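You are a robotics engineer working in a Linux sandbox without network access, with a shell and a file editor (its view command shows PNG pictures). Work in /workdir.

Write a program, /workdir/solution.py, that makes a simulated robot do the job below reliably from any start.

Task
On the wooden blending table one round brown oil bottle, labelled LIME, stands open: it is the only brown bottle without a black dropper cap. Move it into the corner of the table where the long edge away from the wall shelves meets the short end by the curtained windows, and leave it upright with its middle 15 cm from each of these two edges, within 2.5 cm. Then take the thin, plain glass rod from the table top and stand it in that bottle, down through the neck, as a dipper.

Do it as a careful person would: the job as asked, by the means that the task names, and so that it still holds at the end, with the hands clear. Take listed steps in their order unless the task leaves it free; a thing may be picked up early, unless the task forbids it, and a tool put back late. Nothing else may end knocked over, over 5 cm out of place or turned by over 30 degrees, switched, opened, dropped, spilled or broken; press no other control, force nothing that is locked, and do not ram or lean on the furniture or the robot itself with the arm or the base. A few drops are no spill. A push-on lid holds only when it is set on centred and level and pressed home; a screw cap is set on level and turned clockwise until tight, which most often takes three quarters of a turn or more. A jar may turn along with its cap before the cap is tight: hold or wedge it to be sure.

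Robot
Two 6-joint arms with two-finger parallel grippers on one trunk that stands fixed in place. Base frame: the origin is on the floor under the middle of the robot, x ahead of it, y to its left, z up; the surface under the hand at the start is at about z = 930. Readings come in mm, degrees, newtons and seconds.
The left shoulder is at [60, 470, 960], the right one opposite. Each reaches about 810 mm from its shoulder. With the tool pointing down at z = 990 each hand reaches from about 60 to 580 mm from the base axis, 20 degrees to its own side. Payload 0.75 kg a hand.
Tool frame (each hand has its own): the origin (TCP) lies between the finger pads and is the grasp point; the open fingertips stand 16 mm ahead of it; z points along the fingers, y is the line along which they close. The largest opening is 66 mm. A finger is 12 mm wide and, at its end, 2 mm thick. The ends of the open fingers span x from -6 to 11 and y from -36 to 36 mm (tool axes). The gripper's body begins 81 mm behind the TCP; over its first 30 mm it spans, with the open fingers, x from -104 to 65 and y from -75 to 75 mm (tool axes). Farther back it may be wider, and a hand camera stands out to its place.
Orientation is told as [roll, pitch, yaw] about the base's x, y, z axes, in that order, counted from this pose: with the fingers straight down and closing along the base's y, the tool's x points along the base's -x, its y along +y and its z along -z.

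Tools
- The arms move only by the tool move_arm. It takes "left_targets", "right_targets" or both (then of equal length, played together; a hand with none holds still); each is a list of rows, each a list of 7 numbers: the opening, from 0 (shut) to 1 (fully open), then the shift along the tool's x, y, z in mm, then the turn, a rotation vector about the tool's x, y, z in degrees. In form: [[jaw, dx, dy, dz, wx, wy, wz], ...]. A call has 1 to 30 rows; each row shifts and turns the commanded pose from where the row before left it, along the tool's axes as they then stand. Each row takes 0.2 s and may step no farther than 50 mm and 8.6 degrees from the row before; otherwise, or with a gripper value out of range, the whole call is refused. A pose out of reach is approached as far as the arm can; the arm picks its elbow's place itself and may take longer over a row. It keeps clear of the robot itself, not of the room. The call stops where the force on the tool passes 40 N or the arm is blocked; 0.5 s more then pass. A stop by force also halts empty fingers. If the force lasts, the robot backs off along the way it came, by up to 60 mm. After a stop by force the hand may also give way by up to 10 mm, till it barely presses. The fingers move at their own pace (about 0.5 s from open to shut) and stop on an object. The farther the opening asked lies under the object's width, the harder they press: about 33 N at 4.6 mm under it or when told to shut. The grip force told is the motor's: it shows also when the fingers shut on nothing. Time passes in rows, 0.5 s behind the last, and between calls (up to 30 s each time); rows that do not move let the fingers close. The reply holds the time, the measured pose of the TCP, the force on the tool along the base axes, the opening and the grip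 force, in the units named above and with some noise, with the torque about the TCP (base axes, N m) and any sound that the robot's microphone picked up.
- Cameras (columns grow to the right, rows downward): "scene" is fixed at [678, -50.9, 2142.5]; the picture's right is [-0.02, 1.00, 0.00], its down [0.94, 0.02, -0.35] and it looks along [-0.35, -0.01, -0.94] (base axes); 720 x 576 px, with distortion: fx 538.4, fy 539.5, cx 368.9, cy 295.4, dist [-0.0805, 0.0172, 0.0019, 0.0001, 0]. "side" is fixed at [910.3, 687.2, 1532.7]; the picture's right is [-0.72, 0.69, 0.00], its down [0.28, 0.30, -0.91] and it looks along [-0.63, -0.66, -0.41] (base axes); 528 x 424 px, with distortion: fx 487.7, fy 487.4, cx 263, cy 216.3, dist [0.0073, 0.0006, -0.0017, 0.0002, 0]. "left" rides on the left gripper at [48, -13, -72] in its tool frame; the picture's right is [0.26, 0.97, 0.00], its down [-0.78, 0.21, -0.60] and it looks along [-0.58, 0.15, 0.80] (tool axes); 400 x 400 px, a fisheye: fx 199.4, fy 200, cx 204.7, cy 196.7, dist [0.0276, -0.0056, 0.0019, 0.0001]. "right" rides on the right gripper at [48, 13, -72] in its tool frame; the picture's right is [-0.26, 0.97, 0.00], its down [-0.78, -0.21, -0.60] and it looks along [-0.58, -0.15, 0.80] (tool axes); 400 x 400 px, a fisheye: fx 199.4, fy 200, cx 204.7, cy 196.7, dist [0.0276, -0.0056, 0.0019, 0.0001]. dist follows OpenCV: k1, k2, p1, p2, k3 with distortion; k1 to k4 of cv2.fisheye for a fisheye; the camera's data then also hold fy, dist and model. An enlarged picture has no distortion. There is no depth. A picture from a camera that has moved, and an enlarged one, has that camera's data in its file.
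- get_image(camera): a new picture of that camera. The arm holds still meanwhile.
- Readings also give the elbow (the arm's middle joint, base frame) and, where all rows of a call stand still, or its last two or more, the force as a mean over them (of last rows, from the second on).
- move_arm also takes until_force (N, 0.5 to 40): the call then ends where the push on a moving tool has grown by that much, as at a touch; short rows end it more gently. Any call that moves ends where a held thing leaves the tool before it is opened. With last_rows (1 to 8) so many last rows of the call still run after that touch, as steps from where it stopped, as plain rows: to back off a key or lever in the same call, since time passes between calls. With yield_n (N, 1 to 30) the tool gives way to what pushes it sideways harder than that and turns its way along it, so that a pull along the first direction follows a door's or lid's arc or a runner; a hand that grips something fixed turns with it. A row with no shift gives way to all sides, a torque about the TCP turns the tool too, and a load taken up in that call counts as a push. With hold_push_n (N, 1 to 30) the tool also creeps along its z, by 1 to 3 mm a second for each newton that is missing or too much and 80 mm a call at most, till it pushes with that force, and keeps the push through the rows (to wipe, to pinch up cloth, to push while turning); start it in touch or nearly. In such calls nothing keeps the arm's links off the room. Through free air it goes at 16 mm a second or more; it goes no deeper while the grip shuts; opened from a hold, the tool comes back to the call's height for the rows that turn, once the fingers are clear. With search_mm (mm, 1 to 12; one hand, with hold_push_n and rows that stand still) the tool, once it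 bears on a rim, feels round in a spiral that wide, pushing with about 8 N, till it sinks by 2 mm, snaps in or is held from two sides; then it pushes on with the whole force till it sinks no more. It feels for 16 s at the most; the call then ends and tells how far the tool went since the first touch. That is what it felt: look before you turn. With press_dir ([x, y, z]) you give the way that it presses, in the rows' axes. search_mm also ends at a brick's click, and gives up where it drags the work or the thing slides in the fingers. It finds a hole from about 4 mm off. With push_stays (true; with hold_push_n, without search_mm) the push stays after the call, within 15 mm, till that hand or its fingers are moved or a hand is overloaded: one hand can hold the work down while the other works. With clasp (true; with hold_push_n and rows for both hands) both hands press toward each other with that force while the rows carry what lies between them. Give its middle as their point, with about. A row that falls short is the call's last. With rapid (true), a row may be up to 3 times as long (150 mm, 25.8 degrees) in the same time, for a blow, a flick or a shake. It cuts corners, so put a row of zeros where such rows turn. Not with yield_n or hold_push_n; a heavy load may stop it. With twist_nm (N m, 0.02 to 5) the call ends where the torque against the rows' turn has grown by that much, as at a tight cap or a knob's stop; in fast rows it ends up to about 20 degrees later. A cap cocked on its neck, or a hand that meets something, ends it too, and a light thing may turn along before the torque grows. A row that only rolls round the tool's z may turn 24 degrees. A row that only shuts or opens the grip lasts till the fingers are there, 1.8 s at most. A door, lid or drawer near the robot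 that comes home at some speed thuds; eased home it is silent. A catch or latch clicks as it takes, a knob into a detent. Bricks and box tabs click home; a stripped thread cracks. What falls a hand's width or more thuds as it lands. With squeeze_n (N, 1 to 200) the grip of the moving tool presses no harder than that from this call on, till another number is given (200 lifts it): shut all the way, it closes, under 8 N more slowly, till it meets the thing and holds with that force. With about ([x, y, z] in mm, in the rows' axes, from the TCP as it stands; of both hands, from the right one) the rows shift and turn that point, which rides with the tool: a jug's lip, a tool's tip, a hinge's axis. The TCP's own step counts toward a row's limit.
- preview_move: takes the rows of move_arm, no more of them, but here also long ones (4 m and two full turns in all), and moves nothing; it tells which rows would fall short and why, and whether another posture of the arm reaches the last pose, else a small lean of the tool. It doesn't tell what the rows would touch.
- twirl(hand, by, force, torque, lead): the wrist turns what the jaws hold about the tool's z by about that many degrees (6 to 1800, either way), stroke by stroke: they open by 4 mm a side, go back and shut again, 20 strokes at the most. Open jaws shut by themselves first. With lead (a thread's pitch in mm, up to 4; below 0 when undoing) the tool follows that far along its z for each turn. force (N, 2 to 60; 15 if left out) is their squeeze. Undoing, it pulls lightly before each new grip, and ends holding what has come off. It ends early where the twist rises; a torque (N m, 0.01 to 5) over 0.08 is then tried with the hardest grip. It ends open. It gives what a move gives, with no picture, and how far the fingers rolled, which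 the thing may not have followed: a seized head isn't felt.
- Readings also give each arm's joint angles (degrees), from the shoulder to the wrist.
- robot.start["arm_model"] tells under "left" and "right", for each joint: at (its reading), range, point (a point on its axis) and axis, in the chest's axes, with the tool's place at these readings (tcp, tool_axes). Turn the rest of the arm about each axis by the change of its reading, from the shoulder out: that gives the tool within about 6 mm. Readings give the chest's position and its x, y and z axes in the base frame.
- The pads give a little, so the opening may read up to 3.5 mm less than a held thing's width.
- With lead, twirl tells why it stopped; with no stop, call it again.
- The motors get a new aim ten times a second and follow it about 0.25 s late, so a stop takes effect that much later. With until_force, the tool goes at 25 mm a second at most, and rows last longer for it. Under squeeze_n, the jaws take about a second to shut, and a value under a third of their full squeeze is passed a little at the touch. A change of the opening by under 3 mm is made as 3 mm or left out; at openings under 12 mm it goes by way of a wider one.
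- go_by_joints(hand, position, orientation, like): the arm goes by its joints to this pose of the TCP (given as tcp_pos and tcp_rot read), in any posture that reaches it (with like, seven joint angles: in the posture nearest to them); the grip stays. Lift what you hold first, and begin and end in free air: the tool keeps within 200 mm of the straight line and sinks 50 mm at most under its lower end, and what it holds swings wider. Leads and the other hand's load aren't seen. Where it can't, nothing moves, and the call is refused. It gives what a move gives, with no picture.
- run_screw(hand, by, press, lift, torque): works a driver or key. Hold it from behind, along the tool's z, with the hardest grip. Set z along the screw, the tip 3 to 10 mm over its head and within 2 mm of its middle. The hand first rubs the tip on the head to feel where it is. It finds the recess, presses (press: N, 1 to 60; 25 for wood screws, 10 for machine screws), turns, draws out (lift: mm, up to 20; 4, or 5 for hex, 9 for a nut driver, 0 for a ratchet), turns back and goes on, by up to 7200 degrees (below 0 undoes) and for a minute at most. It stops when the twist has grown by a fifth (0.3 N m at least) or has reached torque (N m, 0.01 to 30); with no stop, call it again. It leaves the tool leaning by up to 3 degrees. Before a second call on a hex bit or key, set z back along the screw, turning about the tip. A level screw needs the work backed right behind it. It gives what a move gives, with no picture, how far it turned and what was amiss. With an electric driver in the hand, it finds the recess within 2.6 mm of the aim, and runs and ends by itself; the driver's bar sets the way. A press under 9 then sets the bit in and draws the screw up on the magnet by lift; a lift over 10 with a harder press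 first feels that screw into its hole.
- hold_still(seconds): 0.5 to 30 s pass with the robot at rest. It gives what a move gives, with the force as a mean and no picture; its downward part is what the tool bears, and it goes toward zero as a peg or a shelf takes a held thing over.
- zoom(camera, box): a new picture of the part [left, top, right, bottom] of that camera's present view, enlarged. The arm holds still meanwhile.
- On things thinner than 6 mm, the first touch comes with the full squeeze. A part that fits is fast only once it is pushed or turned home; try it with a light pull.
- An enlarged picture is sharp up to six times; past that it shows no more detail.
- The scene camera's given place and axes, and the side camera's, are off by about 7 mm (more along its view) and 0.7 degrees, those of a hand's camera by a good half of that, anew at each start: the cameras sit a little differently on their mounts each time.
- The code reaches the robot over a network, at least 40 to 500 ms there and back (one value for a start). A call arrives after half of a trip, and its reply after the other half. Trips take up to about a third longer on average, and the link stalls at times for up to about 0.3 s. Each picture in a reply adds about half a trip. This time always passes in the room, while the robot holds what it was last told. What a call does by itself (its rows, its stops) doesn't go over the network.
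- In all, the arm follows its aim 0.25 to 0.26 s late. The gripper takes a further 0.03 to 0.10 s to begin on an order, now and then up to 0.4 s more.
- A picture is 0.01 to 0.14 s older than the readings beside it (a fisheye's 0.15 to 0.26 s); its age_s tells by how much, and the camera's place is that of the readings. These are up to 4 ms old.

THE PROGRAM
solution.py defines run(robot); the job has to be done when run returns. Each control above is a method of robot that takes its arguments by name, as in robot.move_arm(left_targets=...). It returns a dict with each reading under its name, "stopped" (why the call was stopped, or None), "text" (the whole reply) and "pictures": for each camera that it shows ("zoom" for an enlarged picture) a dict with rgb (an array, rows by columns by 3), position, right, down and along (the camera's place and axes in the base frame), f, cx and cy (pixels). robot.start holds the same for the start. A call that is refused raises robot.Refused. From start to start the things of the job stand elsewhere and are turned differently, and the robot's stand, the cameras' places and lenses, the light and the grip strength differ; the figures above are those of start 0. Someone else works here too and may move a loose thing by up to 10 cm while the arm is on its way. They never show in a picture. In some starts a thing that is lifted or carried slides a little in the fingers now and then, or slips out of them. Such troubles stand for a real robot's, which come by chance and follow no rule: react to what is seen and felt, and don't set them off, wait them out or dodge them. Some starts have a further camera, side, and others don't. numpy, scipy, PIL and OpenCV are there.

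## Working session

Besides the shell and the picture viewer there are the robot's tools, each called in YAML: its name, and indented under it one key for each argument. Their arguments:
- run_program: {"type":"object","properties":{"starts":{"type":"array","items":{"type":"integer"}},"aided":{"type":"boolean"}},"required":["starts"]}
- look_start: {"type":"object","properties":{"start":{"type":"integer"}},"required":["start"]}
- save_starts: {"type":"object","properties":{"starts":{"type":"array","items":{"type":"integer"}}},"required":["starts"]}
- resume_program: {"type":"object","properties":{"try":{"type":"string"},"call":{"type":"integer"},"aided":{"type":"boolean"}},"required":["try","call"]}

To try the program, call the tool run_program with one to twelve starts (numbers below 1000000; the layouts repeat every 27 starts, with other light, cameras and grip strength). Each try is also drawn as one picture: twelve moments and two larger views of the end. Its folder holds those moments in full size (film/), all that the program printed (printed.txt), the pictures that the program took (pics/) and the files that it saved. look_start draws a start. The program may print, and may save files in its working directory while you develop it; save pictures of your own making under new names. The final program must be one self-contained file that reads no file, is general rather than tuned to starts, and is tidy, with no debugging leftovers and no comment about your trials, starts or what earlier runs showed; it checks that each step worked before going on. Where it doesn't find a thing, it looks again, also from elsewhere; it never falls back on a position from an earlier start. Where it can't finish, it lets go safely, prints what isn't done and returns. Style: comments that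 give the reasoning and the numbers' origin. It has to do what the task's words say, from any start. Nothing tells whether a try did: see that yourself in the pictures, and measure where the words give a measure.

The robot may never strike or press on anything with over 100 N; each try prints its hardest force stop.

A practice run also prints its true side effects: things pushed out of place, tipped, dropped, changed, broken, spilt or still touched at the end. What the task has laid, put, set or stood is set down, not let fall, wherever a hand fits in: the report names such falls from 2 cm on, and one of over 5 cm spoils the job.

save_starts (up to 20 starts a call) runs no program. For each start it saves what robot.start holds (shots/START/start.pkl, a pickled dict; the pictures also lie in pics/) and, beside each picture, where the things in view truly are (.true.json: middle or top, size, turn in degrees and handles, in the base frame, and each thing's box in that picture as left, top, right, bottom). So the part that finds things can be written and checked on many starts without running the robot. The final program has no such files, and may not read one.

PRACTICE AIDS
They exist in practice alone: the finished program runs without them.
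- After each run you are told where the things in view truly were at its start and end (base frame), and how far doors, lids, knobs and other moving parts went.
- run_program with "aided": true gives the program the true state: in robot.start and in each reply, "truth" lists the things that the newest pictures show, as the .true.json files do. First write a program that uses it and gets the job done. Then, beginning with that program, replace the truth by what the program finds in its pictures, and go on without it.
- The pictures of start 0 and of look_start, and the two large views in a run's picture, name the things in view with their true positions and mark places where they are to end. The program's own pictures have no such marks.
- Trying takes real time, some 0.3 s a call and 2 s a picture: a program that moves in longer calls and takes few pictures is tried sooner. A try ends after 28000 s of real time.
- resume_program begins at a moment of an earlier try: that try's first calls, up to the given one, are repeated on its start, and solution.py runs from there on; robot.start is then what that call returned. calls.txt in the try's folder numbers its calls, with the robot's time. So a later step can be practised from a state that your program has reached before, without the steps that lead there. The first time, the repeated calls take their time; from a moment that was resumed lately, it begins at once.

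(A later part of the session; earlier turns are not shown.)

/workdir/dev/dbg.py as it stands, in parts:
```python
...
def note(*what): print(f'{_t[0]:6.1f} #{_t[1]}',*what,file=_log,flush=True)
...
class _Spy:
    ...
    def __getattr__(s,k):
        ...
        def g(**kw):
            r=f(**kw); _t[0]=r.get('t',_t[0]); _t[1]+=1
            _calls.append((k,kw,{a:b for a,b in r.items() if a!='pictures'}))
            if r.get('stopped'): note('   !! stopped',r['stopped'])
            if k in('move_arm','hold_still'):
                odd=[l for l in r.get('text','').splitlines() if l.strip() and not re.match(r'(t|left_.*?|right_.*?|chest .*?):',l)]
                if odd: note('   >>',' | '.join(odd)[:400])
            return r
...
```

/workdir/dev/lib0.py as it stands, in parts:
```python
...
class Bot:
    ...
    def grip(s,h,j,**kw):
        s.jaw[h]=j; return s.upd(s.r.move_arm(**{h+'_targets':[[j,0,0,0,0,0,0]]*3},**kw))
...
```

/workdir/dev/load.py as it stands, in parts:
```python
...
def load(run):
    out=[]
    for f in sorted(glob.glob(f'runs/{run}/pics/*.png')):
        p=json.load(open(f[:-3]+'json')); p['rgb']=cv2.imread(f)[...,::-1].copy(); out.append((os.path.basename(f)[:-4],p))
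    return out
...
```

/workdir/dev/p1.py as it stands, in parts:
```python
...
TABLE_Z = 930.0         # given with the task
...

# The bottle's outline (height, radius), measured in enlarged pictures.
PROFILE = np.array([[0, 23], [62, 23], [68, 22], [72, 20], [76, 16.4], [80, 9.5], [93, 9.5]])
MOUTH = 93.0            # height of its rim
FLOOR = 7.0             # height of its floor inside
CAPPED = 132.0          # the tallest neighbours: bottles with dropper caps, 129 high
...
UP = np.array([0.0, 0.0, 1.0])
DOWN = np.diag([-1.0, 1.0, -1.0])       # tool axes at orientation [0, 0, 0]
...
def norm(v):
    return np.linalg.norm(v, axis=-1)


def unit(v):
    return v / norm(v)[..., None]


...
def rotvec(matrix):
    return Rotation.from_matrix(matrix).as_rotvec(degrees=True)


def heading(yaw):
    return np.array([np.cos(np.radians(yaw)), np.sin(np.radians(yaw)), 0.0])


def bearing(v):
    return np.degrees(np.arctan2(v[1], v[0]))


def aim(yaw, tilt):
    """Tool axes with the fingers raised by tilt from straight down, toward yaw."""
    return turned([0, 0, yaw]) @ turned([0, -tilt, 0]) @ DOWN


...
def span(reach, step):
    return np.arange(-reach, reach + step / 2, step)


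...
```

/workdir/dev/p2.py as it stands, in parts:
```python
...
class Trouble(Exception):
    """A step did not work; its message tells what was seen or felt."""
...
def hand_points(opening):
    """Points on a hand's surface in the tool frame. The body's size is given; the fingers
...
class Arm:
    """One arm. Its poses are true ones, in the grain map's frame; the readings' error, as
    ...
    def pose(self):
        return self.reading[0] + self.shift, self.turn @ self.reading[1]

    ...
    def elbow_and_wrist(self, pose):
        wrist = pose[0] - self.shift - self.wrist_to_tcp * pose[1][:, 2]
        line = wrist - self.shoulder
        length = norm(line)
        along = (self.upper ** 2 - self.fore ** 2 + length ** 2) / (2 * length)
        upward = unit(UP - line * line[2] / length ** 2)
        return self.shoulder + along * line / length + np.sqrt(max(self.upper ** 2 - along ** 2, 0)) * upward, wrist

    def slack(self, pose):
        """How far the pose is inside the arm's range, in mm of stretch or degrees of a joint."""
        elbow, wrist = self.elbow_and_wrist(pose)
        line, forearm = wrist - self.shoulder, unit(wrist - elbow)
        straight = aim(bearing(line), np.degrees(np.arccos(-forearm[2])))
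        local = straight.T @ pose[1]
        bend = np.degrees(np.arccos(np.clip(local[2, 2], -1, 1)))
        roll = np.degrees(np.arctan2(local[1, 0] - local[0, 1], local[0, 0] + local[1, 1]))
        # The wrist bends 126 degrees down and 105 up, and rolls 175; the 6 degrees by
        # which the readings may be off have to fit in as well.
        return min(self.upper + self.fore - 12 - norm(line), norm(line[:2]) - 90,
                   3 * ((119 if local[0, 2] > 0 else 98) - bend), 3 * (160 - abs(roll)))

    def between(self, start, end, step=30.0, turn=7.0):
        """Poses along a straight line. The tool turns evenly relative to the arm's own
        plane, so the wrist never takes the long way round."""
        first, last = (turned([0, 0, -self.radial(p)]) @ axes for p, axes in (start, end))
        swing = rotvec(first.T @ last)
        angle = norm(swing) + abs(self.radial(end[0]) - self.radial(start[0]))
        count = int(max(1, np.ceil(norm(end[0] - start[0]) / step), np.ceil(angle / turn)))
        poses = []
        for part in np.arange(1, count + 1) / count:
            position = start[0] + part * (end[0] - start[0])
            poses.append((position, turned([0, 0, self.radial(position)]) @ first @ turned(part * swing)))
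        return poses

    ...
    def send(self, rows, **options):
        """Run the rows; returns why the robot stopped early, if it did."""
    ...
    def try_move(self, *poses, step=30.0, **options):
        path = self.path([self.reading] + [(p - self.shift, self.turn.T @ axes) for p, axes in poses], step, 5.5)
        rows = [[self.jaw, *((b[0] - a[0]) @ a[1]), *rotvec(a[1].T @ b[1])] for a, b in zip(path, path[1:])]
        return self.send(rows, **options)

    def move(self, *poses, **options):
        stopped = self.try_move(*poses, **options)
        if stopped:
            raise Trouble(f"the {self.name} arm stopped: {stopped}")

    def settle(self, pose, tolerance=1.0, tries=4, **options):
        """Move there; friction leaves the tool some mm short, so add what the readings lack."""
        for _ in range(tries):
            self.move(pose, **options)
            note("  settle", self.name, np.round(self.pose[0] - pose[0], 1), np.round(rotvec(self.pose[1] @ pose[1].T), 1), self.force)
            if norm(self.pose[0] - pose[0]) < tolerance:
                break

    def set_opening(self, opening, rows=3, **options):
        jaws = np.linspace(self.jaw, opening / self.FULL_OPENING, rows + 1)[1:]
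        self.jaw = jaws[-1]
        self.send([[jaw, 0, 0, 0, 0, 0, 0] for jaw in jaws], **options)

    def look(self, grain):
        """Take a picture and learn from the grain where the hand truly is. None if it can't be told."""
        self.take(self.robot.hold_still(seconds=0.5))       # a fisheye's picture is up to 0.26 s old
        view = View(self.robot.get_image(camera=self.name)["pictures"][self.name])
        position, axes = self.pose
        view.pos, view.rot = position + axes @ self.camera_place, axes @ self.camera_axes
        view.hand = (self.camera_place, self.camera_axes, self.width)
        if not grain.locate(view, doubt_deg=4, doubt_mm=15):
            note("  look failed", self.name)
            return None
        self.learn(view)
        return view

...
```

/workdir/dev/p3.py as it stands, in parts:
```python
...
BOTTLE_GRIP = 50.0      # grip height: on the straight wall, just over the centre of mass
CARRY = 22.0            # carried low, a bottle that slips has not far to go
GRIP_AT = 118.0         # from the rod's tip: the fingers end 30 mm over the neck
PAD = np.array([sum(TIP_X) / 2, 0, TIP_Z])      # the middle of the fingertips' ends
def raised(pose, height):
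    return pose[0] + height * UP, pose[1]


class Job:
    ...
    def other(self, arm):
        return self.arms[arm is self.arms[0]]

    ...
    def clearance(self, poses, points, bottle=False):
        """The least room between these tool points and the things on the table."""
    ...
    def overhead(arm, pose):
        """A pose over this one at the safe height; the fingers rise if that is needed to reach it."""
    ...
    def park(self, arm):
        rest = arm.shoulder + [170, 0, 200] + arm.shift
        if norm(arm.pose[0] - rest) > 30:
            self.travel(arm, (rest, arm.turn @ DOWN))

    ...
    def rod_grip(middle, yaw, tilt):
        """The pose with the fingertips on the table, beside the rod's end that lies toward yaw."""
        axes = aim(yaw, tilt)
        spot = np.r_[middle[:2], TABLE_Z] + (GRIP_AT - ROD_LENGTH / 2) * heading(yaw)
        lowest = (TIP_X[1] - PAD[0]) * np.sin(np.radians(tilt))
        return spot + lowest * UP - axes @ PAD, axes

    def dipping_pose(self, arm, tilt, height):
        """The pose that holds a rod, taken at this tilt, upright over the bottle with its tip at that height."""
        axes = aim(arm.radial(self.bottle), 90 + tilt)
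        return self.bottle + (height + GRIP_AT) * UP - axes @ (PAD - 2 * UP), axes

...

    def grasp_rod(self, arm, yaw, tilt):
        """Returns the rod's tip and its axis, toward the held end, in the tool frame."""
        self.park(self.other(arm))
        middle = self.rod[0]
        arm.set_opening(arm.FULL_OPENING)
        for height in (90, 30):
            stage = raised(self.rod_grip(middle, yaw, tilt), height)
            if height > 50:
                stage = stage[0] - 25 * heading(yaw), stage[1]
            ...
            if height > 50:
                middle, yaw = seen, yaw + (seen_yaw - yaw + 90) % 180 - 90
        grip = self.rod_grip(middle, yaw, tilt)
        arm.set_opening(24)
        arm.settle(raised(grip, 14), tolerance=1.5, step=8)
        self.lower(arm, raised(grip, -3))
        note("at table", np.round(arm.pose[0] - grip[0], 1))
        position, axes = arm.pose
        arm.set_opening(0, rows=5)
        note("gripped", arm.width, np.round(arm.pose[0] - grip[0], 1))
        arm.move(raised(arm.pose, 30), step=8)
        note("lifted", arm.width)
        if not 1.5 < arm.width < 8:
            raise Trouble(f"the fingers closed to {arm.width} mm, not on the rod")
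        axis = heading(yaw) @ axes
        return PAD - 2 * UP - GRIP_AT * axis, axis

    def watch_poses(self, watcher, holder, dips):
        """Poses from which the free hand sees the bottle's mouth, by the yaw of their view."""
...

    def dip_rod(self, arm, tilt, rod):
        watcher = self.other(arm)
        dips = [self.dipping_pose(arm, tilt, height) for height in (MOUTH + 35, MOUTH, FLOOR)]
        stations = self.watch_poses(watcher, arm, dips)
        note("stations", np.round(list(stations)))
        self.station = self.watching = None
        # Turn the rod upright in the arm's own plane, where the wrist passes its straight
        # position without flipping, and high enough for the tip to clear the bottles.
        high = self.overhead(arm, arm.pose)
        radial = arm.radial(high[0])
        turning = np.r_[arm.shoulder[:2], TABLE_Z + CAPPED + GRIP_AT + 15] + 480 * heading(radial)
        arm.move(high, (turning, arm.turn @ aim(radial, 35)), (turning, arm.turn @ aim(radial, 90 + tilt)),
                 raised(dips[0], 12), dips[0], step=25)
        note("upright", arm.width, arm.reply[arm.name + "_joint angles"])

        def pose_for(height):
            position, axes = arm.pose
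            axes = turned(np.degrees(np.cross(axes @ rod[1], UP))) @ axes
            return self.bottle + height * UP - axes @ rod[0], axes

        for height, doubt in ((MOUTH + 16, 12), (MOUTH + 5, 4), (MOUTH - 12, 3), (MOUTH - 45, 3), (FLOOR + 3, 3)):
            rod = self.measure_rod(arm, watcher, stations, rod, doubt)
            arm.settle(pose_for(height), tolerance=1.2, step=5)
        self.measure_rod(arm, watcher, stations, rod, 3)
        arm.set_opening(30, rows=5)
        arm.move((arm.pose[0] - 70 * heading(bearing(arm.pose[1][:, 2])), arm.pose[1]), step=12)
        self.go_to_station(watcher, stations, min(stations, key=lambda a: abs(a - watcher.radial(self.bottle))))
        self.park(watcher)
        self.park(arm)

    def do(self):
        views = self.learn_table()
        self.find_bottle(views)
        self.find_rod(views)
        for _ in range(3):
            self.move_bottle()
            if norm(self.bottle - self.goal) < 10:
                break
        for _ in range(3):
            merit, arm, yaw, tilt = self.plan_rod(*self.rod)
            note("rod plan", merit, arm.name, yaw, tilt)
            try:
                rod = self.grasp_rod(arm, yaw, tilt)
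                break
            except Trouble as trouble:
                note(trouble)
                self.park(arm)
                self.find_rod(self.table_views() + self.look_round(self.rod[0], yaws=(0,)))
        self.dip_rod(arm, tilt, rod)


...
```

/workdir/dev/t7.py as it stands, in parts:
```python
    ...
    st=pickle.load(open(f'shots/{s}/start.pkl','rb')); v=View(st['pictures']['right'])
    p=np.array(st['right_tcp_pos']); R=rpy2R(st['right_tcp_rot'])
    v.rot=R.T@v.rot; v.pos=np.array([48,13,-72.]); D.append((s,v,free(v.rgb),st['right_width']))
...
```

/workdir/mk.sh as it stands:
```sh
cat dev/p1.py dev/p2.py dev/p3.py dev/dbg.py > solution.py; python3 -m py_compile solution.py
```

```bash
cd /workdir && cat > dev/probe1.py <<'E'

def run(robot):
    log=open('log.txt','w')
    def P(*a): print(*a,file=log,flush=True)
    np.set_printoptions(suppress=True,precision=1,linewidth=200)
    arm=Arm(robot,'right')
    pos=arm.shoulder+480*heading(45); pos[2]=1200
    arm.move((pos,aim(45,35)))
    arm.move((pos,aim(45,55)))
    P(arm.reply['right_joint angles'])
    def rows_to(poses,turn):
        path=arm.path([arm.reading]+poses,30,turn)
        return [[1.0,*map(float,(b[0]-a[0])@a[1]),*map(float,rotvec(a[1].T@b[1]))] for a,b in zip(path,path[1:])]
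    for turn in (3,5.5,8.5):
      for side in (-4,-2,-1,-0.5,0,0.5,1,2,4,10,20):
        rows=rows_to([(pos,aim(45+side,62)),(pos,aim(45+side,105))],turn)
        r=robot.preview_move(right_targets=rows)
        P(turn,side,len(rows),{k:v for k,v in r.items() if k!='pictures'} if (side==0 and turn==3) else r['text'][:230].replace('\n',' | '))
    for like in (None,[45,-10,0,110,0,-30,0]):
        try:
            kw={} if like is None else dict(like=like)
            r=robot.go_by_joints(hand='right',position=[float(v) for v in pos],orientation=[float(v) for v in Rotation.from_matrix(aim(45,105)@DOWN.T).as_euler('xyz',degrees=True)],**kw)
            P('gbj',r['t'],r['right_joint angles'],r['right_tcp_pos'],r['right_tcp_rot'])
        except robot.Refused as e: P('refused',e)
    for like in ([45,-10,0,110,0,30,0],):
        try:
            r=robot.go_by_joints(hand='right',position=[float(v) for v in pos],orientation=[float(v) for v in Rotation.from_matrix(aim(45,45)@DOWN.T).as_euler('xyz',degrees=True)],like=like)
            P('gbj',r['t'],r['right_joint angles'],r['right_tcp_pos'],r['right_tcp_rot'])
        except robot.Refused as e: P('refused',e)
E
cat dev/p1.py dev/p2.py dev/probe1.py > solution.py
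```

```text
(no output)
```

run_program:
  starts: [1]
  aided: true

```text
start 1: the program ran to its end; ended at 7 s after 38 calls; force stops 0; side effects: none; picture: runs/009_start1/film.png
truly, at the start (base frame, mm): dropper bottle middle [480.0, -53.0, 977.0], turned 168.0 degrees; blending table left end top [360.0, -250.0, 930.0], turned -90.0 degrees; glass rod middle [340.0, -150.0, 933.0], turned -90.0 degrees; dropper cap middle [420.0, -350.0, 985.0], turned -90.0 degrees; dropper cap middle [527.0, -150.0, 1004.0], turned -126.0 degrees; dropper bottle middle [527.0, -150.0, 977.0], turned -126.0 degrees; dropper cap middle [568.0, -291.0, 1004.0], turned 72.0 degrees; dropper cap middle [575.0, -55.0, 1004.0], turned -73.0 degrees; dropper cap middle [568.0, -344.0, 1004.0], turned -133.0 degrees; dropper bottle middle [568.0, -291.0, 977.0], turned 72.0 degrees; dropper cap middle [622.0, -253.0, 1004.0], turned 142.0 degrees; dropper cap middle [562.0, -394.0, 1004.0], turned -43.0 degrees; dropper bottle middle [575.0, -55.0, 977.0], turned -73.0 degrees; dropper bottle middle [568.0, -344.0, 977.0], turned -133.0 degrees; dropper bottle middle [622.0, -160.0, 994.0], turned 35.0 degrees; dropper bottle middle [622.0, -253.0, 977.0], turned 142.0 degrees
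truly, at the end (base frame, mm): dropper bottle middle [480.0, -53.0, 977.0], turned 168.0 degrees; blending table left end top [360.0, -250.0, 930.0], turned -90.0 degrees; glass rod middle [340.0, -150.0, 933.0], turned -90.0 degrees; dropper cap middle [527.0, -150.0, 1004.0], turned -126.0 degrees; dropper cap middle [575.0, -55.0, 1004.0], turned -73.0 degrees; dropper bottle middle [527.0, -150.0, 977.0], turned -126.0 degrees; dropper cap middle [568.0, -291.0, 1004.0], turned 72.0 degrees; dropper cap middle [420.0, -350.0, 985.0], turned -90.0 degrees; dropper bottle middle [575.0, -55.0, 977.0], turned -73.0 degrees; dropper cap middle [622.0, -253.0, 1004.0], turned 142.0 degrees; dropper cap middle [650.0, -65.0, 1004.0], turned -168.0 degrees; dropper bottle middle [622.0, -160.0, 994.0], turned 35.0 degrees; dropper cap middle [568.0, -344.0, 1004.0], turned -133.0 degrees; dropper bottle middle [568.0, -291.0, 977.0], turned 72.0 degrees; dropper bottle middle [622.0, -253.0, 977.0], turned 142.0 degrees; dropper bottle middle [650.0, -65.0, 977.0], turned -168.0 degrees
```

```bash
cd /workdir && cat $(ls -d runs/* | tail -1)/log.txt | cut -c1-330
```

```text
[44.8, -7.5, 0.0, 88.0, 0.4, 44.4, -0.5]
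3 -4 18 every row is in reach
3 -2 18 every row is in reach
3 -1 18 right hand would fall short: row 15, 16, 17, 18 (row 15: the arm can't take that pose from this posture; short by 0.0 mm and 3.0 degrees; another posture of the arm reaches the last pose)
3 -0.5 18 right hand would fall short: row 13, 14, 15, 16, 17, 18 (row 13: the arm can't take that pose from this posture; short by 0.0 mm and 3.0 degrees; another posture of the arm reaches the last pose)
3 0 18 {'stopped': None, 'text': 'every row is in reach', 'every row is in reach': '', 'truth': [{'name': 'dropper bottle', 'centre': [480.0, -53.0, 977.0], 'size': [46.0, 46.0, 93.0], 'yaw': 168.0, 'tilt': 0, 'foot_top_z': [930.0, 1023.0]}, {'name': 'blending table left end', 'top': [360.0, -250.0, 930.0], 'size': [840.0, 200.0
3 0.5 18 right hand would fall short: row 11 (row 11: the arm can't take that pose from this posture; short by 1.0 mm and 3.0 degrees; another posture of the arm reaches the last pose)
3 1 18 right hand would fall short: row 15, 16, 17, 18 (row 15: the arm can't take that pose from this posture; short by 0.0 mm and 3.0 degrees; another posture of the arm reaches the last pose)
3 2 18 every row is in reach
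3 4 18 every row is in reach
3 10 20 every row is in reach
3 20 23 every row is in reach
5.5 -4 10 every row is in reach
5.5 -2 10 right hand would fall short: row 7, 8, 9, 10 (row 7: the arm can't take that pose from this posture; short by 1.0 mm and 5.0 degrees; another posture of the arm reaches the last pose)
5.5 -1 10 right hand would fall short: row 7, 8, 9, 10 (row 7: the arm can't take that pose from this posture; short by 0.0 mm and 5.0 degrees; another posture of the arm reaches the last pose)
5.5 -0.5 10 right hand would fall short: row 7, 8, 9, 10 (row 7: the arm can't take that pose from this posture; short by 0.0 mm and 5.0 degrees; another posture of the arm reaches the last pose)
5.5 0 10 every row is in reach
5.5 0.5 10 every row is in reach
5.5 1 10 right hand would fall short: row 7, 8, 9, 10 (row 7: the arm can't take that pose from this posture; short by 0.0 mm and 5.0 degrees; another posture of the arm reaches the last pose)
5.5 2 10 right hand would fall short: row 7, 8, 9, 10 (row 7: the arm can't take that pose from this posture; short by 0.0 mm and 5.0 degrees; another posture of the arm reaches the last pose)
5.5 4 10 right hand would fall short: row 7 (row 7: the arm can't take that pose from this posture; short by 0.0 mm and 4.0 degrees; another posture of the arm reaches the last pose)
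5.5 10 11 every row is in reach
5.5 20 12 every row is in reach
8.5 -4 7 right hand would fall short: row 5, 6 (row 5: the arm can't take that pose from this posture; short by 0.0 mm and 6.0 degrees; another posture of the arm reaches the last pose)
8.5 -2 7 right hand would fall short: row 5, 6, 7 (row 5: the arm can't take that pose from this posture; short by 0.0 mm and 7.0 degrees; another posture of the arm reaches the last pose)
8.5 -1 7 right hand would fall short: row 5, 6, 7 (row 5: the arm can't take that pose from this posture; short by 0.0 mm and 7.0 degrees; another posture of the arm reaches the last pose)
8.5 -0.5 7 every row is in reach
8.5 0 7 every row is in reach
8.5 0.5 7 every row is in reach
8.5 1 7 right hand would fall short: row 5, 6, 7 (row 5: the arm can't take that pose from this posture; short by 1.0 mm and 7.0 degrees; another posture of the arm reaches the last pose)
8.5 2 7 right hand would fall short: row 5, 6, 7 (row 5: the arm can't take that pose from this posture; short by 1.0 mm and 7.0 degrees; another posture of the arm reaches the last pose)
8.5 4 7 right hand would fall short: row 5, 6, 7 (row 5: the arm can't take that pose from this posture; short by 0.0 mm and 6.0 degrees; another posture of the arm reaches the last pose)
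8.5 10 8 every row is in reach
8.5 20 9 every row is in reach
refused it found no way there; nothing moved
refused it found no way there; nothing moved
gbj 7.2 [44.9, -1.9, 0.0, 77.7, 0.0, 60.0, -0.1] [399.5, -131.3, 1192.5] [-0.1, -44.2, 45.0]
```

```bash
cd /workdir && python3 - <<'E'
s=open('dev/p2.py').read()
old=s[s.index("    def slack(self, pose):"):s.index("    def between(self")]
new='''    def slack(self, pose):
        """How far the pose is inside the arm's range, in mm of stretch or thirds of a degree."""
        elbow, wrist = self.elbow_and_wrist(pose)
        line, forearm = wrist - self.shoulder, unit(wrist - elbow)
        straight = aim(bearing(line), np.degrees(np.arccos(-forearm[2])))
        local = straight.T @ self.turn.T @ pose[1]
        bend = np.degrees(np.arccos(np.clip(local[2, 2], -1, 1)))
        rolls = max(abs(bearing(local[:, 2])), abs(bearing(local[2] * [-1, 1, 1])))
        # The arm's model allows a bend of 126 and rolls of 175 degrees; the readings' error
        # of up to 6 has to fit in. A nearly straight wrist would have to whirl round.
        return min(self.upper + self.fore - 12 - norm(line), norm(line[:2]) - 90,
                   3 * (119 - bend), 3 * (bend - 12), 3 * (166 - rolls))

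'''
s=s.replace(old,new)
old=s[s.index("    def move(self, *poses"):s.index("    def look(self")]
new='''    def move(self, *poses, **options):
        stopped = self.try_move(*poses, **options)
        if stopped:
            raise Trouble(f"the {self.name} arm stopped: {stopped}")
        position, axes = self.pose
        if norm(position - poses[-1][0]) > 45 or norm(rotvec(axes.T @ poses[-1][1])) > 10:
            raise Trouble(f"the {self.name} arm fell short of its aim")

    def settle(self, pose, tolerance=1.0, tries=8, **options):
        """Move there. Friction holds the tool back by up to 15 mm: add what the readings
        lack, and twice that along an axis on which the tool did not follow."""
        extra = 0
        for _ in range(tries):
            lacked = pose[0] - self.pose[0]
            self.move((pose[0] + extra, pose[1]), **options)
            lacks = pose[0] - self.pose[0]
            note("  settle", self.name, np.round(-lacks, 1), np.round(rotvec(self.pose[1] @ pose[1].T), 1), self.force)
            if norm(lacks) < tolerance:
                break
            extra = np.clip(lacks, -2, 2) * (lacks * lacked > 0.7 * lacked ** 2)

    def set_opening(self, opening, rows=1):
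        jaws = np.linspace(self.jaw, opening / self.FULL_OPENING, rows + 1)[1:]
        self.jaw = jaws[-1]
        self.send([[jaw, 0, 0, 0, 0, 0, 0] for jaw in jaws])

'''
s=s.replace(old,new)
open('dev/p2.py','w').write(s)

s=open('dev/dbg.py').read()
s=s.replace("r'(t|left_.*?|right_.*?|chest .*?):'","r'(t|left_.*?|right_.*?|chest .*?|.* joints allow .*?):'")
open('dev/dbg.py','w').write(s)

s=open('dev/p3.py').read()
old=s[s.index("    def dipping_pose(self"):s.index("    def grasp_rod(self")]
new='''    def dipping_poses(self, arm, tilt, side):
        """Poses that hold a rod, taken at this tilt, upright: well over the bottle, and in it.
        The fingers point this far to the side of the arm's plane."""
        axes = aim(arm.radial(self.bottle) + side, 90 + tilt)
        return [(self.bottle + (height + GRIP_AT) * UP - axes @ (PAD - 2 * UP), axes) for height in (MOUTH + 35, FLOOR)]

    @staticmethod
    def turning_poses(arm, side):
        """The hand turns between down and level from one of these poses to the other. Bent
        aside, the wrist goes round its straight position; a hanging rod clears the bottles."""
        radial = arm.radial(arm.pose[0])
        place = np.r_[arm.shoulder[:2], TABLE_Z + CAPPED + GRIP_AT + 30] + 500 * heading(radial)
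        return [(place, arm.turn @ aim(radial + np.copysign(30, side), tilt)) for tilt in (30, 95)]

    def plan_rod(self, middle, yaw):
        """(merit, arm, yaw, tilt, side) for an arm that can both take the rod and dip it."""
        plans = []
        for arm in self.arms:
            for tilt in (5, 10, 15, 20, 25):
                def merit(poses):
                    return min(*map(arm.slack, poses), self.clearance(poses, hand_points(30)), 25)

                grips = {flip: self.rod_grip(middle, yaw + flip, tilt) for flip in (0, 180)}
                take, flip = max((merit([grip, raised(grip, 50)]) - 15 * (flip > 0), flip) for flip, grip in grips.items())
                dip, side = max((merit(self.dipping_poses(arm, tilt, side)) - 0.05 * abs(side), side) for side in span(60, 5))
                plans.append((min(take, dip) - 0.2 * abs(tilt - 10), arm, yaw + flip, tilt, side))
        return max(plans, key=lambda plan: plan[0])

'''
s=s.replace(old,new)
s=s.replace('''        arm.set_opening(0, rows=5)
        note("gripped", arm.width, np.round(arm.pose[0] - grip[0], 1))
        arm.move(raised(arm.pose, 30), step=8)''','''        arm.set_opening(0)
        note("gripped", arm.width, np.round(arm.pose[0] - grip[0], 1), arm.reply[arm.name + "_grip_force"])
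        arm.move(raised(arm.pose, 40), step=8)''')
old=s[s.index("    def dip_rod(self"):s.index("        def pose_for(height)")]
new='''    def dip_rod(self, arm, tilt, side, rod):
        watcher = self.other(arm)
        dips = self.dipping_poses(arm, tilt, side)
        stations = self.watch_poses(watcher, arm, dips)
        note("stations", np.round(list(stations)))
        self.station = self.watching = None
        short = raised(dips[0], 30)[0] - 70 * heading(arm.radial(self.bottle)), dips[0][1]
        arm.move(self.overhead(arm, arm.pose), *self.turning_poses(arm, side), short, dips[0], step=25)
        note("upright", arm.width, arm.reply[arm.name + "_joint angles"])

'''
s=s.replace(old,new)
s=s.replace('''        self.park(watcher)
        self.park(arm)
''','''        self.park(watcher)
        arm.move(raised(arm.pose, 80), *self.turning_poses(arm, side)[::-1])
        self.park(arm)
''')
s=s.replace("arm.set_opening(30, rows=5)","arm.set_opening(50)")
s=s.replace('''merit, arm, yaw, tilt = self.plan_rod(*self.rod)
            note("rod plan", merit, arm.name, yaw, tilt)''','''merit, arm, yaw, tilt, side = self.plan_rod(*self.rod)
            note("rod plan", merit, arm.name, yaw, tilt, side)''').replace("self.dip_rod(arm, tilt, rod)","self.dip_rod(arm, tilt, side, rod)")
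s=s.replace("CARRY = 22.0 ","CARRY = 16.0 ")
open('dev/p3.py','w').write(s)
E
sh mk.sh; cat > dev/t10.py <<'E'
# offline: reach table for all layouts
import sys,pickle,json,numpy as np
src=''.join(open(f'dev/p{i}.py').read() for i in (1,2,3)); exec(src)
np.set_printoptions(suppress=True,precision=1,linewidth=200)
class R: pass
corners={0:(240,300),2:(290,250),4:(340,300),9:(290,450),10:(240,250),11:(240,350),16:(240,200),20:(290,350)}
for L,c in corners.items():
    r=R(); r.start=pickle.load(open(f'shots/{L}/start.pkl','rb'))
    j=Job(r); j.corner=np.array([*c,930.]); j.normals=np.array([[1,0,0],[0,-1,0.]]); j.bottle=j.corner+[150,-150,0]
    m,arm,yaw,tilt,side=j.plan_rod(j.corner+[100,-450,3],0)
    dips=j.dipping_poses(arm,tilt,side)
    arm.reading=j.rod_grip(j.corner+[100,-450,3],yaw,tilt)
    short = raised(dips[0], 30)[0] - 70 * heading(arm.radial(j.bottle)), dips[0][1]
    path=arm.path([arm.pose,j.overhead(arm,arm.pose),*j.turning_poses(arm,side),short,*dips],25,5.5)
    print(L,round(m,1),arm.name,yaw,tilt,side,'path slack',round(min(map(arm.slack,path)),1),len(path),np.round(list(j.watch_poses(j.other(arm),arm,dips))))
E
python3 dev/t10.py
```

```text
0 24.2 right 0 10 15.0 path slack 0.2 52 [-104.  -94.  -84.  -74.  -64.  -54.  -44.  -34.  -24.  -14.   -4.    6.]
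2 24.2 right 0 10 15.0 path slack 0.2 51 [-94. -84. -74. -64. -54. -44. -34. -24. -14.  -4.   6.]
4 17.2 right 0 15 10.0 path slack 0.2 52 [-87. -77. -67. -57. -47. -37. -27. -17.  -7.   3.]
9 1.9 left 0 25 35.0 path slack 0.3 46 [44. 54. 64. 74. 84.]
10 24.2 right 0 10 15.0 path slack 0.2 51 [-108.  -98.  -88.  -78.  -68.  -58.  -48.  -38.  -28.  -18.   -8.    2.]
11 19.0 right 0 15 -15.0 path slack 0.2 43 [-99. -89. -79. -69. -59. -49. -39. -29. -19.  -9.   1.  11.]
16 24.0 right 0 10 20.0 path slack 0.1 51 [-102.  -92.  -82.  -72.  -62.  -52.  -42.  -32.  -22.  -12.   -2.]
20 1.8 right 0 15 10.0 path slack 0.3 53 [-95. -85. -75. -65. -55. -45. -35. -25. -15.  -5.   5.]
```

```bash
cd /workdir && python3 - <<'E'
s=open('dev/p3.py').read()
s=s.replace('''dip, side = max((merit(self.dipping_poses(arm, tilt, side)) - 0.05 * abs(side), side) for side in span(60, 5))''',
'''least_turn = yaw + flip - arm.radial(middle)
                dip, side = max((merit(self.dipping_poses(arm, tilt, side)) - 0.02 * abs(side - least_turn), side)
                                for side in span(60, 5))''')
open('dev/p3.py','w').write(s)
s=open('dev/t10.py').read()
s+='''
    if L in (0,9,20): print(np.round([arm.slack(p) for p in path]))
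'''
open('dev/t10.py','w').write(s)
E
python3 dev/t10.py
```

```text
0 24.6 right 0 10 -30.0 path slack 0.2 43 [-104.  -94.  -84.  -74.  -64.  -54.  -44.  -34.  -24.  -14.   -4.]
[128. 118. 107.  95.  82.  68.  54.  39.  30.  22.  14.   7.   0.  16.  33.  49.  66.  82.  99. 115. 110. 105. 104. 107. 114. 114. 113. 112. 112. 111. 109. 108.  99.  86.  73.  60.  47.  33.  41.
  47.  52.  57.  60.]
2 24.9 right 0 10 -35.0 path slack 0.2 43 [-94. -84. -64. -54. -44. -34. -24. -14.  -4.]
4 17.1 right 0 15 -10.0 path slack 0.2 43 [-87. -77. -67. -57. -47. -37. -27. -17.  -7.   3.]
9 1.9 left 0 25 55.0 path slack 0.3 46 [44. 54. 64. 74. 84.]
[ 22.  23.  24.  24.  23.  21.  19.  16.  16.  15.  13.  10.   5.   0.  16.  33.  49.  66.  83.  99. 115. 110. 105. 104. 107. 114. 129. 144. 154. 147. 132. 118. 104.  91.  78.  65.  53.  56.  59.
  61.  64.  58.  53.  48.  43.  38.]
10 25.0 right 0 10 -45.0 path slack 0.2 43 [-108.  -98.  -88.  -58.  -48.  -38.  -28.  -18.   -8.]
11 19.0 right 0 15 -15.0 path slack 0.2 43 [-99. -89. -79. -69. -59. -49. -39. -29. -19.  -9.   1.  11.]
16 25.0 right 0 10 -40.0 path slack 0.1 44 [-102.  -92.  -62.  -52.  -42.  -32.  -22.  -12.   -2.]
20 1.6 right 0 15 -10.0 path slack 0.3 43 [-95. -85. -75. -65. -55. -45. -35. -25. -15.  -5.   5.]
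[ 75.  71.  66.  60.  53.  45.  36.  27.  21.  15.   8.   0.  16.  33.  49.  66.  83.  99. 115. 110. 105. 104. 107. 114. 106.  98.  91.  84.  77.  70.  64.  57.  50.  43.  39.  32.  18.   3.  10.
  15.  19.  23.  25.]
```

```bash
cd /workdir && sed -i 's/for tilt in (30, 95)\]/for tilt in (45, 95)]/' dev/p3.py && sh mk.sh
```

```text
(no output)
```

run_program:
  starts: [1]

```text
start 1: the program ran to its end; ended at 102 s after 70 calls; force stops 0; side effects: oil lime tipped; spilled 50 ml or g; something was spilt; picture: runs/010_start1/film.png
truly, at the start (base frame, mm): dropper bottle middle [480.0, -53.0, 977.0], turned 168.0 degrees; blending table left end top [360.0, -250.0, 930.0], turned -90.0 degrees; glass rod middle [340.0, -150.0, 933.0], turned -90.0 degrees; dropper cap middle [420.0, -350.0, 985.0], turned -90.0 degrees; dropper cap middle [527.0, -150.0, 1004.0], turned -126.0 degrees; dropper bottle middle [527.0, -150.0, 977.0], turned -126.0 degrees; dropper cap middle [568.0, -291.0, 1004.0], turned 72.0 degrees; dropper cap middle [575.0, -55.0, 1004.0], turned -73.0 degrees; dropper cap middle [568.0, -344.0, 1004.0], turned -133.0 degrees; dropper bottle middle [568.0, -291.0, 977.0], turned 72.0 degrees; dropper cap middle [622.0, -253.0, 1004.0], turned 142.0 degrees; dropper cap middle [562.0, -394.0, 1004.0], turned -43.0 degrees; dropper bottle middle [575.0, -55.0, 977.0], turned -73.0 degrees; dropper bottle middle [568.0, -344.0, 977.0], turned -133.0 degrees; dropper bottle middle [622.0, -160.0, 994.0], turned 35.0 degrees; dropper bottle middle [622.0, -253.0, 977.0], turned 142.0 degrees
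truly, at the end (base frame, mm): dropper bottle middle [439.0, 103.0, 952.0], turned -126.0 degrees; blending table left end top [360.0, -250.0, 930.0], turned -90.0 degrees; glass rod middle [340.0, -150.0, 933.0], turned -90.0 degrees; dropper cap middle [420.0, -350.0, 985.0], turned -90.0 degrees; dropper cap middle [634.0, 88.0, 1004.0], turned -123.0 degrees; dropper cap middle [575.0, -55.0, 1004.0], turned -73.0 degrees; dropper bottle middle [634.0, 88.0, 977.0], turned -123.0 degrees; dropper cap middle [650.0, 31.0, 1004.0], turned 147.0 degrees; dropper bottle middle [575.0, -55.0, 977.0], turned -73.0 degrees; dropper bottle middle [650.0, 31.0, 977.0], turned 147.0 degrees; dropper cap middle [562.0, -394.0, 1004.0], turned -43.0 degrees; dropper cap middle [527.0, -150.0, 1004.0], turned -126.0 degrees; dropper cap middle [576.0, -455.0, 1004.0], turned 167.0 degrees; dropper cap middle [650.0, -65.0, 1004.0], turned -168.0 degrees; dropper bottle middle [527.0, -150.0, 977.0], turned -126.0 degrees; dropper cap middle [568.0, -344.0, 1004.0], turned -133.0 degrees
Not done: the bottle is no longer where it was seen
```

```bash
cd /workdir && sed -n '/at table/,$p' $(ls -d runs/* | tail -1)/log.txt | cut -c1-230
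```

```text
(no output)
```

```bash
cd /workdir && sed -n '/carry/,$p' runs/010_start1/log.txt | cut -c1-230; echo; sed -n '/carry/,/bottle now/p' runs/008_start1/log.txt | grep -v '>>' | cut -c1-200; ls runs/010_start1/film runs/010_start1/pics
```

```text
  52.1 #30 carry left merit 23.4 tilt 55 -34.560557408979555 -27.400727728224794 [483.2 -26.8 930. ] to [390.  168.5 930. ]
  64.2 #34   look left at [ 433.    1. 1097.] shift [-0.6 13.8 -1.9] turn [ 4.  -4.9 -2.9]
  64.2 #34 bottle seen [ 2.8 -1.6  0. ] [0.43]
  67.4 #37   look left at [ 462.  -15. 1031.] shift [-0.8 14.  -1.6] turn [ 3.9 -4.8 -3.4]
  67.4 #37 bottle seen [0. 0. 0.] [0.43]
  68.6 #38   settle left [-0.  -0.3  3.3] [-0.4 -0.1 -0.3] [-4.5  4.4  3.7]
  69.4 #39   settle left [ 2.2 -0.1 -0.8] [-0.4 -0.4  0.1] [-5.5  9.5  0.4]
  70.7 #40   settle left [-2.  -0.8 -1.9] [ 0.9  0.4 -0.1] [-10.9  15.1   0.5]
  71.5 #41   settle left [ 0.7 -1.4  0.2] [-0.4  0.1  0.3] [-0.7 -0.2  4.3]
  72.2 #42   settle left [ 0.6  0.6 -6. ] [ 0.1  0.2 -0.1] [  5.2 -10.9   2.4]
  73.0 #43   settle left [-0.3  1.4 -7.1] [ 0.7  0.5 -0.2] [-2.6  4.6 -4.5]
  73.8 #44   settle left [-0.   0.4 -3.6] [ 0.6 -0.1  0.2] [-1.9  6.4 -6. ]
  74.5 #45   settle left [-0.4 -0.4 -2.2] [0.2 0.1 0.4] [ 1.7 -3.7 -2.9]
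  75.3 #46   settle left [ 0.2 -1.1 -1.3] [-0.1  0.1 -0.1] [ 1.9 -6.6 -3.8]
  76.0 #47   settle left [ 0.9 -0.8 -1. ] [-0.2  0.1 -0. ] [  7.2 -13.3  -2.2]
  78.0 #48 gripped 41.5 [ 0.9 -0.8 -0.2]
  78.0 #48 route 58.4 [array([487., -29., 998.]), array([391., 168., 998.])]
  79.0 #49   settle left [ -0.3   2.  -10.6] [ 1.   0.4 -0. ] [ -0.3   0.4 -10.3]
  80.0 #50   settle left [ 0.5 -0.2  0.1] [-0.   0.1  0. ] [  0.7   0.3 -10.5]
  84.2 #53   look left at [ 393.  164. 1012.] shift [-0.8 10.9  0.6] turn [ 4.1 -3.8 -4.5]
  85.3 #54   settle left [ 0.3  1.3 10.2] [-1.5 -0.6  0.3] [ 4.3 -3.7  2.3]
  86.1 #55   settle left [-0.9  0.8  2.8] [-0.3 -0.6  0.2] [ 1.3 -0.3  4.4]
  86.8 #56   settle left [-3.1  0.7 -4.4] [ 0.9  0.6 -0.2] [-6.3  6.3 -0.4]
  87.6 #57   settle left [ 1.3  1.5 -2.9] [0.2 0.2 0.1] [-8.6  7.2 -0.8]
  88.3 #58   settle left [ 2.1 -1.9  0.9] [-0.2  0.1 -0. ] [-7.3 11.5 -3.6]
  89.1 #59   settle left [ 0.3 -4.7  2.5] [-0.4 -0.5 -0.1] [ 5.1 -2.6  2.3]
  89.9 #60   settle left [-1.5  1.6 -6.2] [0.6 0.1 0.2] [ 2.5 -9.2 -1.4]
  90.6 #61   settle left [-1.5  3.  -8.6] [0.9 0.9 0.1] [ 0.  -2.4 -5.2]
  92.0 #62   lower [ 2.2 -1.7 15.7] [-1.1  1.4  2.7] None
  92.0 #62 placed [ 2.2 -1.7 12.7] 41.5
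  96.5 #66   look left at [ 350.  190. 1084.] shift [ 0.9 11.7  2.2] turn [ 4.2 -4.2 -3.6]
  96.5 #66 bottle now [368.  162.1 930. ] [0.22]
  96.5 #66 carry left merit 25.0 tilt 25 -44.97430099076775 -42.400727728224794 [368.  162.1 930. ] to [390.  168.5 930. ]
 101.6 #70   look left at [ 353.  188. 1102.] shift [ 4.7 19.4 -3. ] turn [ 3.5 -4.  -3.3]
 101.6 #70 bottle seen [26.   5.2  0. ] [0.19]
 101.6 #70 real 264

  51.2 #30 carry left merit 23.8 tilt 55 -49.560557408979555 -42.400727728224794 [483.2 -26.8 930. ] to [390.  168.5 930. ]
  62.6 #34   look left at [ 442.   10. 1097.] shift [-1. 14. -5.] turn [ 3.8 -5.4 -2.7]
  62.6 #34 bottle seen [ 2.8 -3.2  0. ] [0.49]
  65.7 #37   look left at [ 466.   -9. 1029.] shift [-1.1 15.4 -4.7] turn [ 3.6 -5.2 -3.4]
  65.7 #37 bottle seen [0.  1.2 0. ] [0.44]
  66.8 #38   settle left [-0.4  0.2  0.3] [ 0.3  0.3 -0.5] [-11.5  12.9  -1.7]
  68.2 #39   settle left [3.3 0.7 0. ] [ 0.1 -0.2  0.5] [-13.   13.1   0.7]
  68.9 #40   settle left [ 1.5 -1.4 -0.2] [-0.1  0.   0.3] [-6.6  6.9  1.6]
  69.7 #41   settle left [ 0.8 -1.9 -0.7] [-0.2 -0.   0. ] [ 5.9 -6.2  5.4]
  70.5 #42   settle left [-1.2  0.1 -7.5] [ 0.3  0.3 -0. ] [  8.7 -12.    3. ]
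  72.6 #43 gripped 43.2 [-1.3  0.2 -7.7]
  72.6 #43 route 53.1 [array([ 487.,  -30., 1004.]), array([ 391.,  167., 1004.])]
  73.8 #44   settle left [ -0.4   0.7 -21. ] [1.6 0.8 0.1] [ -1.7   1.8 -10.2]
  75.1 #45   settle left [-0.6 -0.2 -2. ] [ 0.2  0.5 -0.1] [ 2.4 -4.7 -8.4]
  79.3 #48   look left at [ 390.  166. 1019.] shift [-1.2 13.9 -1.1] turn [ 4.  -4.4 -4. ]
  80.3 #49   settle left [ 0.6  1.6 11.1] [-1.3 -0.5  0.3] [ 3.4 -3.   4.1]
  81.1 #50   settle left [0.6 1.2 3.3] [-0.3 -0.6 -0.1] [ 0.1 -1.2  5.6]
  82.4 #51   settle left [-1.  -1.2 -2. ] [-0.  -0.  -0.3] [-4.   3.7  0.1]
  83.1 #52   settle left [-0.2  1.2 -3.5] [0.4 0.2 0.4] [-3.9  7.1 -4. ]
  84.9 #53   lower [ 0.4 -2.6  6.3] [-0.3 -2.1  5. ] None
  85.8 #54   lower [ 0.5  0.3 -0.1] [-0.6 -3.1  5.2] None
  85.8 #54 placed [ 0.5  0.3 -3.1] 43.2
  90.2 #58   look left at [ 357.  202. 1068.] shift [ 1.  13.8 -1.3] turn [ 4.3 -4.5 -3.5]
  90.2 #58 bottle now [392.4 166.9 930. ] [0.72]
runs/010_start1/film:
00_0s.png
01_11s.png
02_16s.png
03_28s.png
04_38s.png
05_51s.png
06_59s.png
07_71s.png
08_78s.png
09_88s.png
10_94s.png
11_102s.png

runs/010_start1/pics:
000_left.json
000_left.png
000_right.json
000_right.png
000_scene.json
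000_scene.png
000_side.json
000_side.png
004_zoom.json
004_zoom.png
005_zoom.json
005_zoom.png
006_zoom.json
006_zoom.png
007_zoom.json
007_zoom.png
008_zoom.json
008_zoom.png
009_zoom.json
009_zoom.png
013_right.json
013_right.png
017_right.json
017_right.png
021_right.json
021_right.png
025_right.json
025_right.png
030_left.json
030_left.png
034_left.json
034_left.png
038_left.json
038_left.png
043_left.json
043_left.png
047_left.json
047_left.png
066_left.json
066_left.png
081_left.json
081_left.png
086_left.json
086_left.png
```

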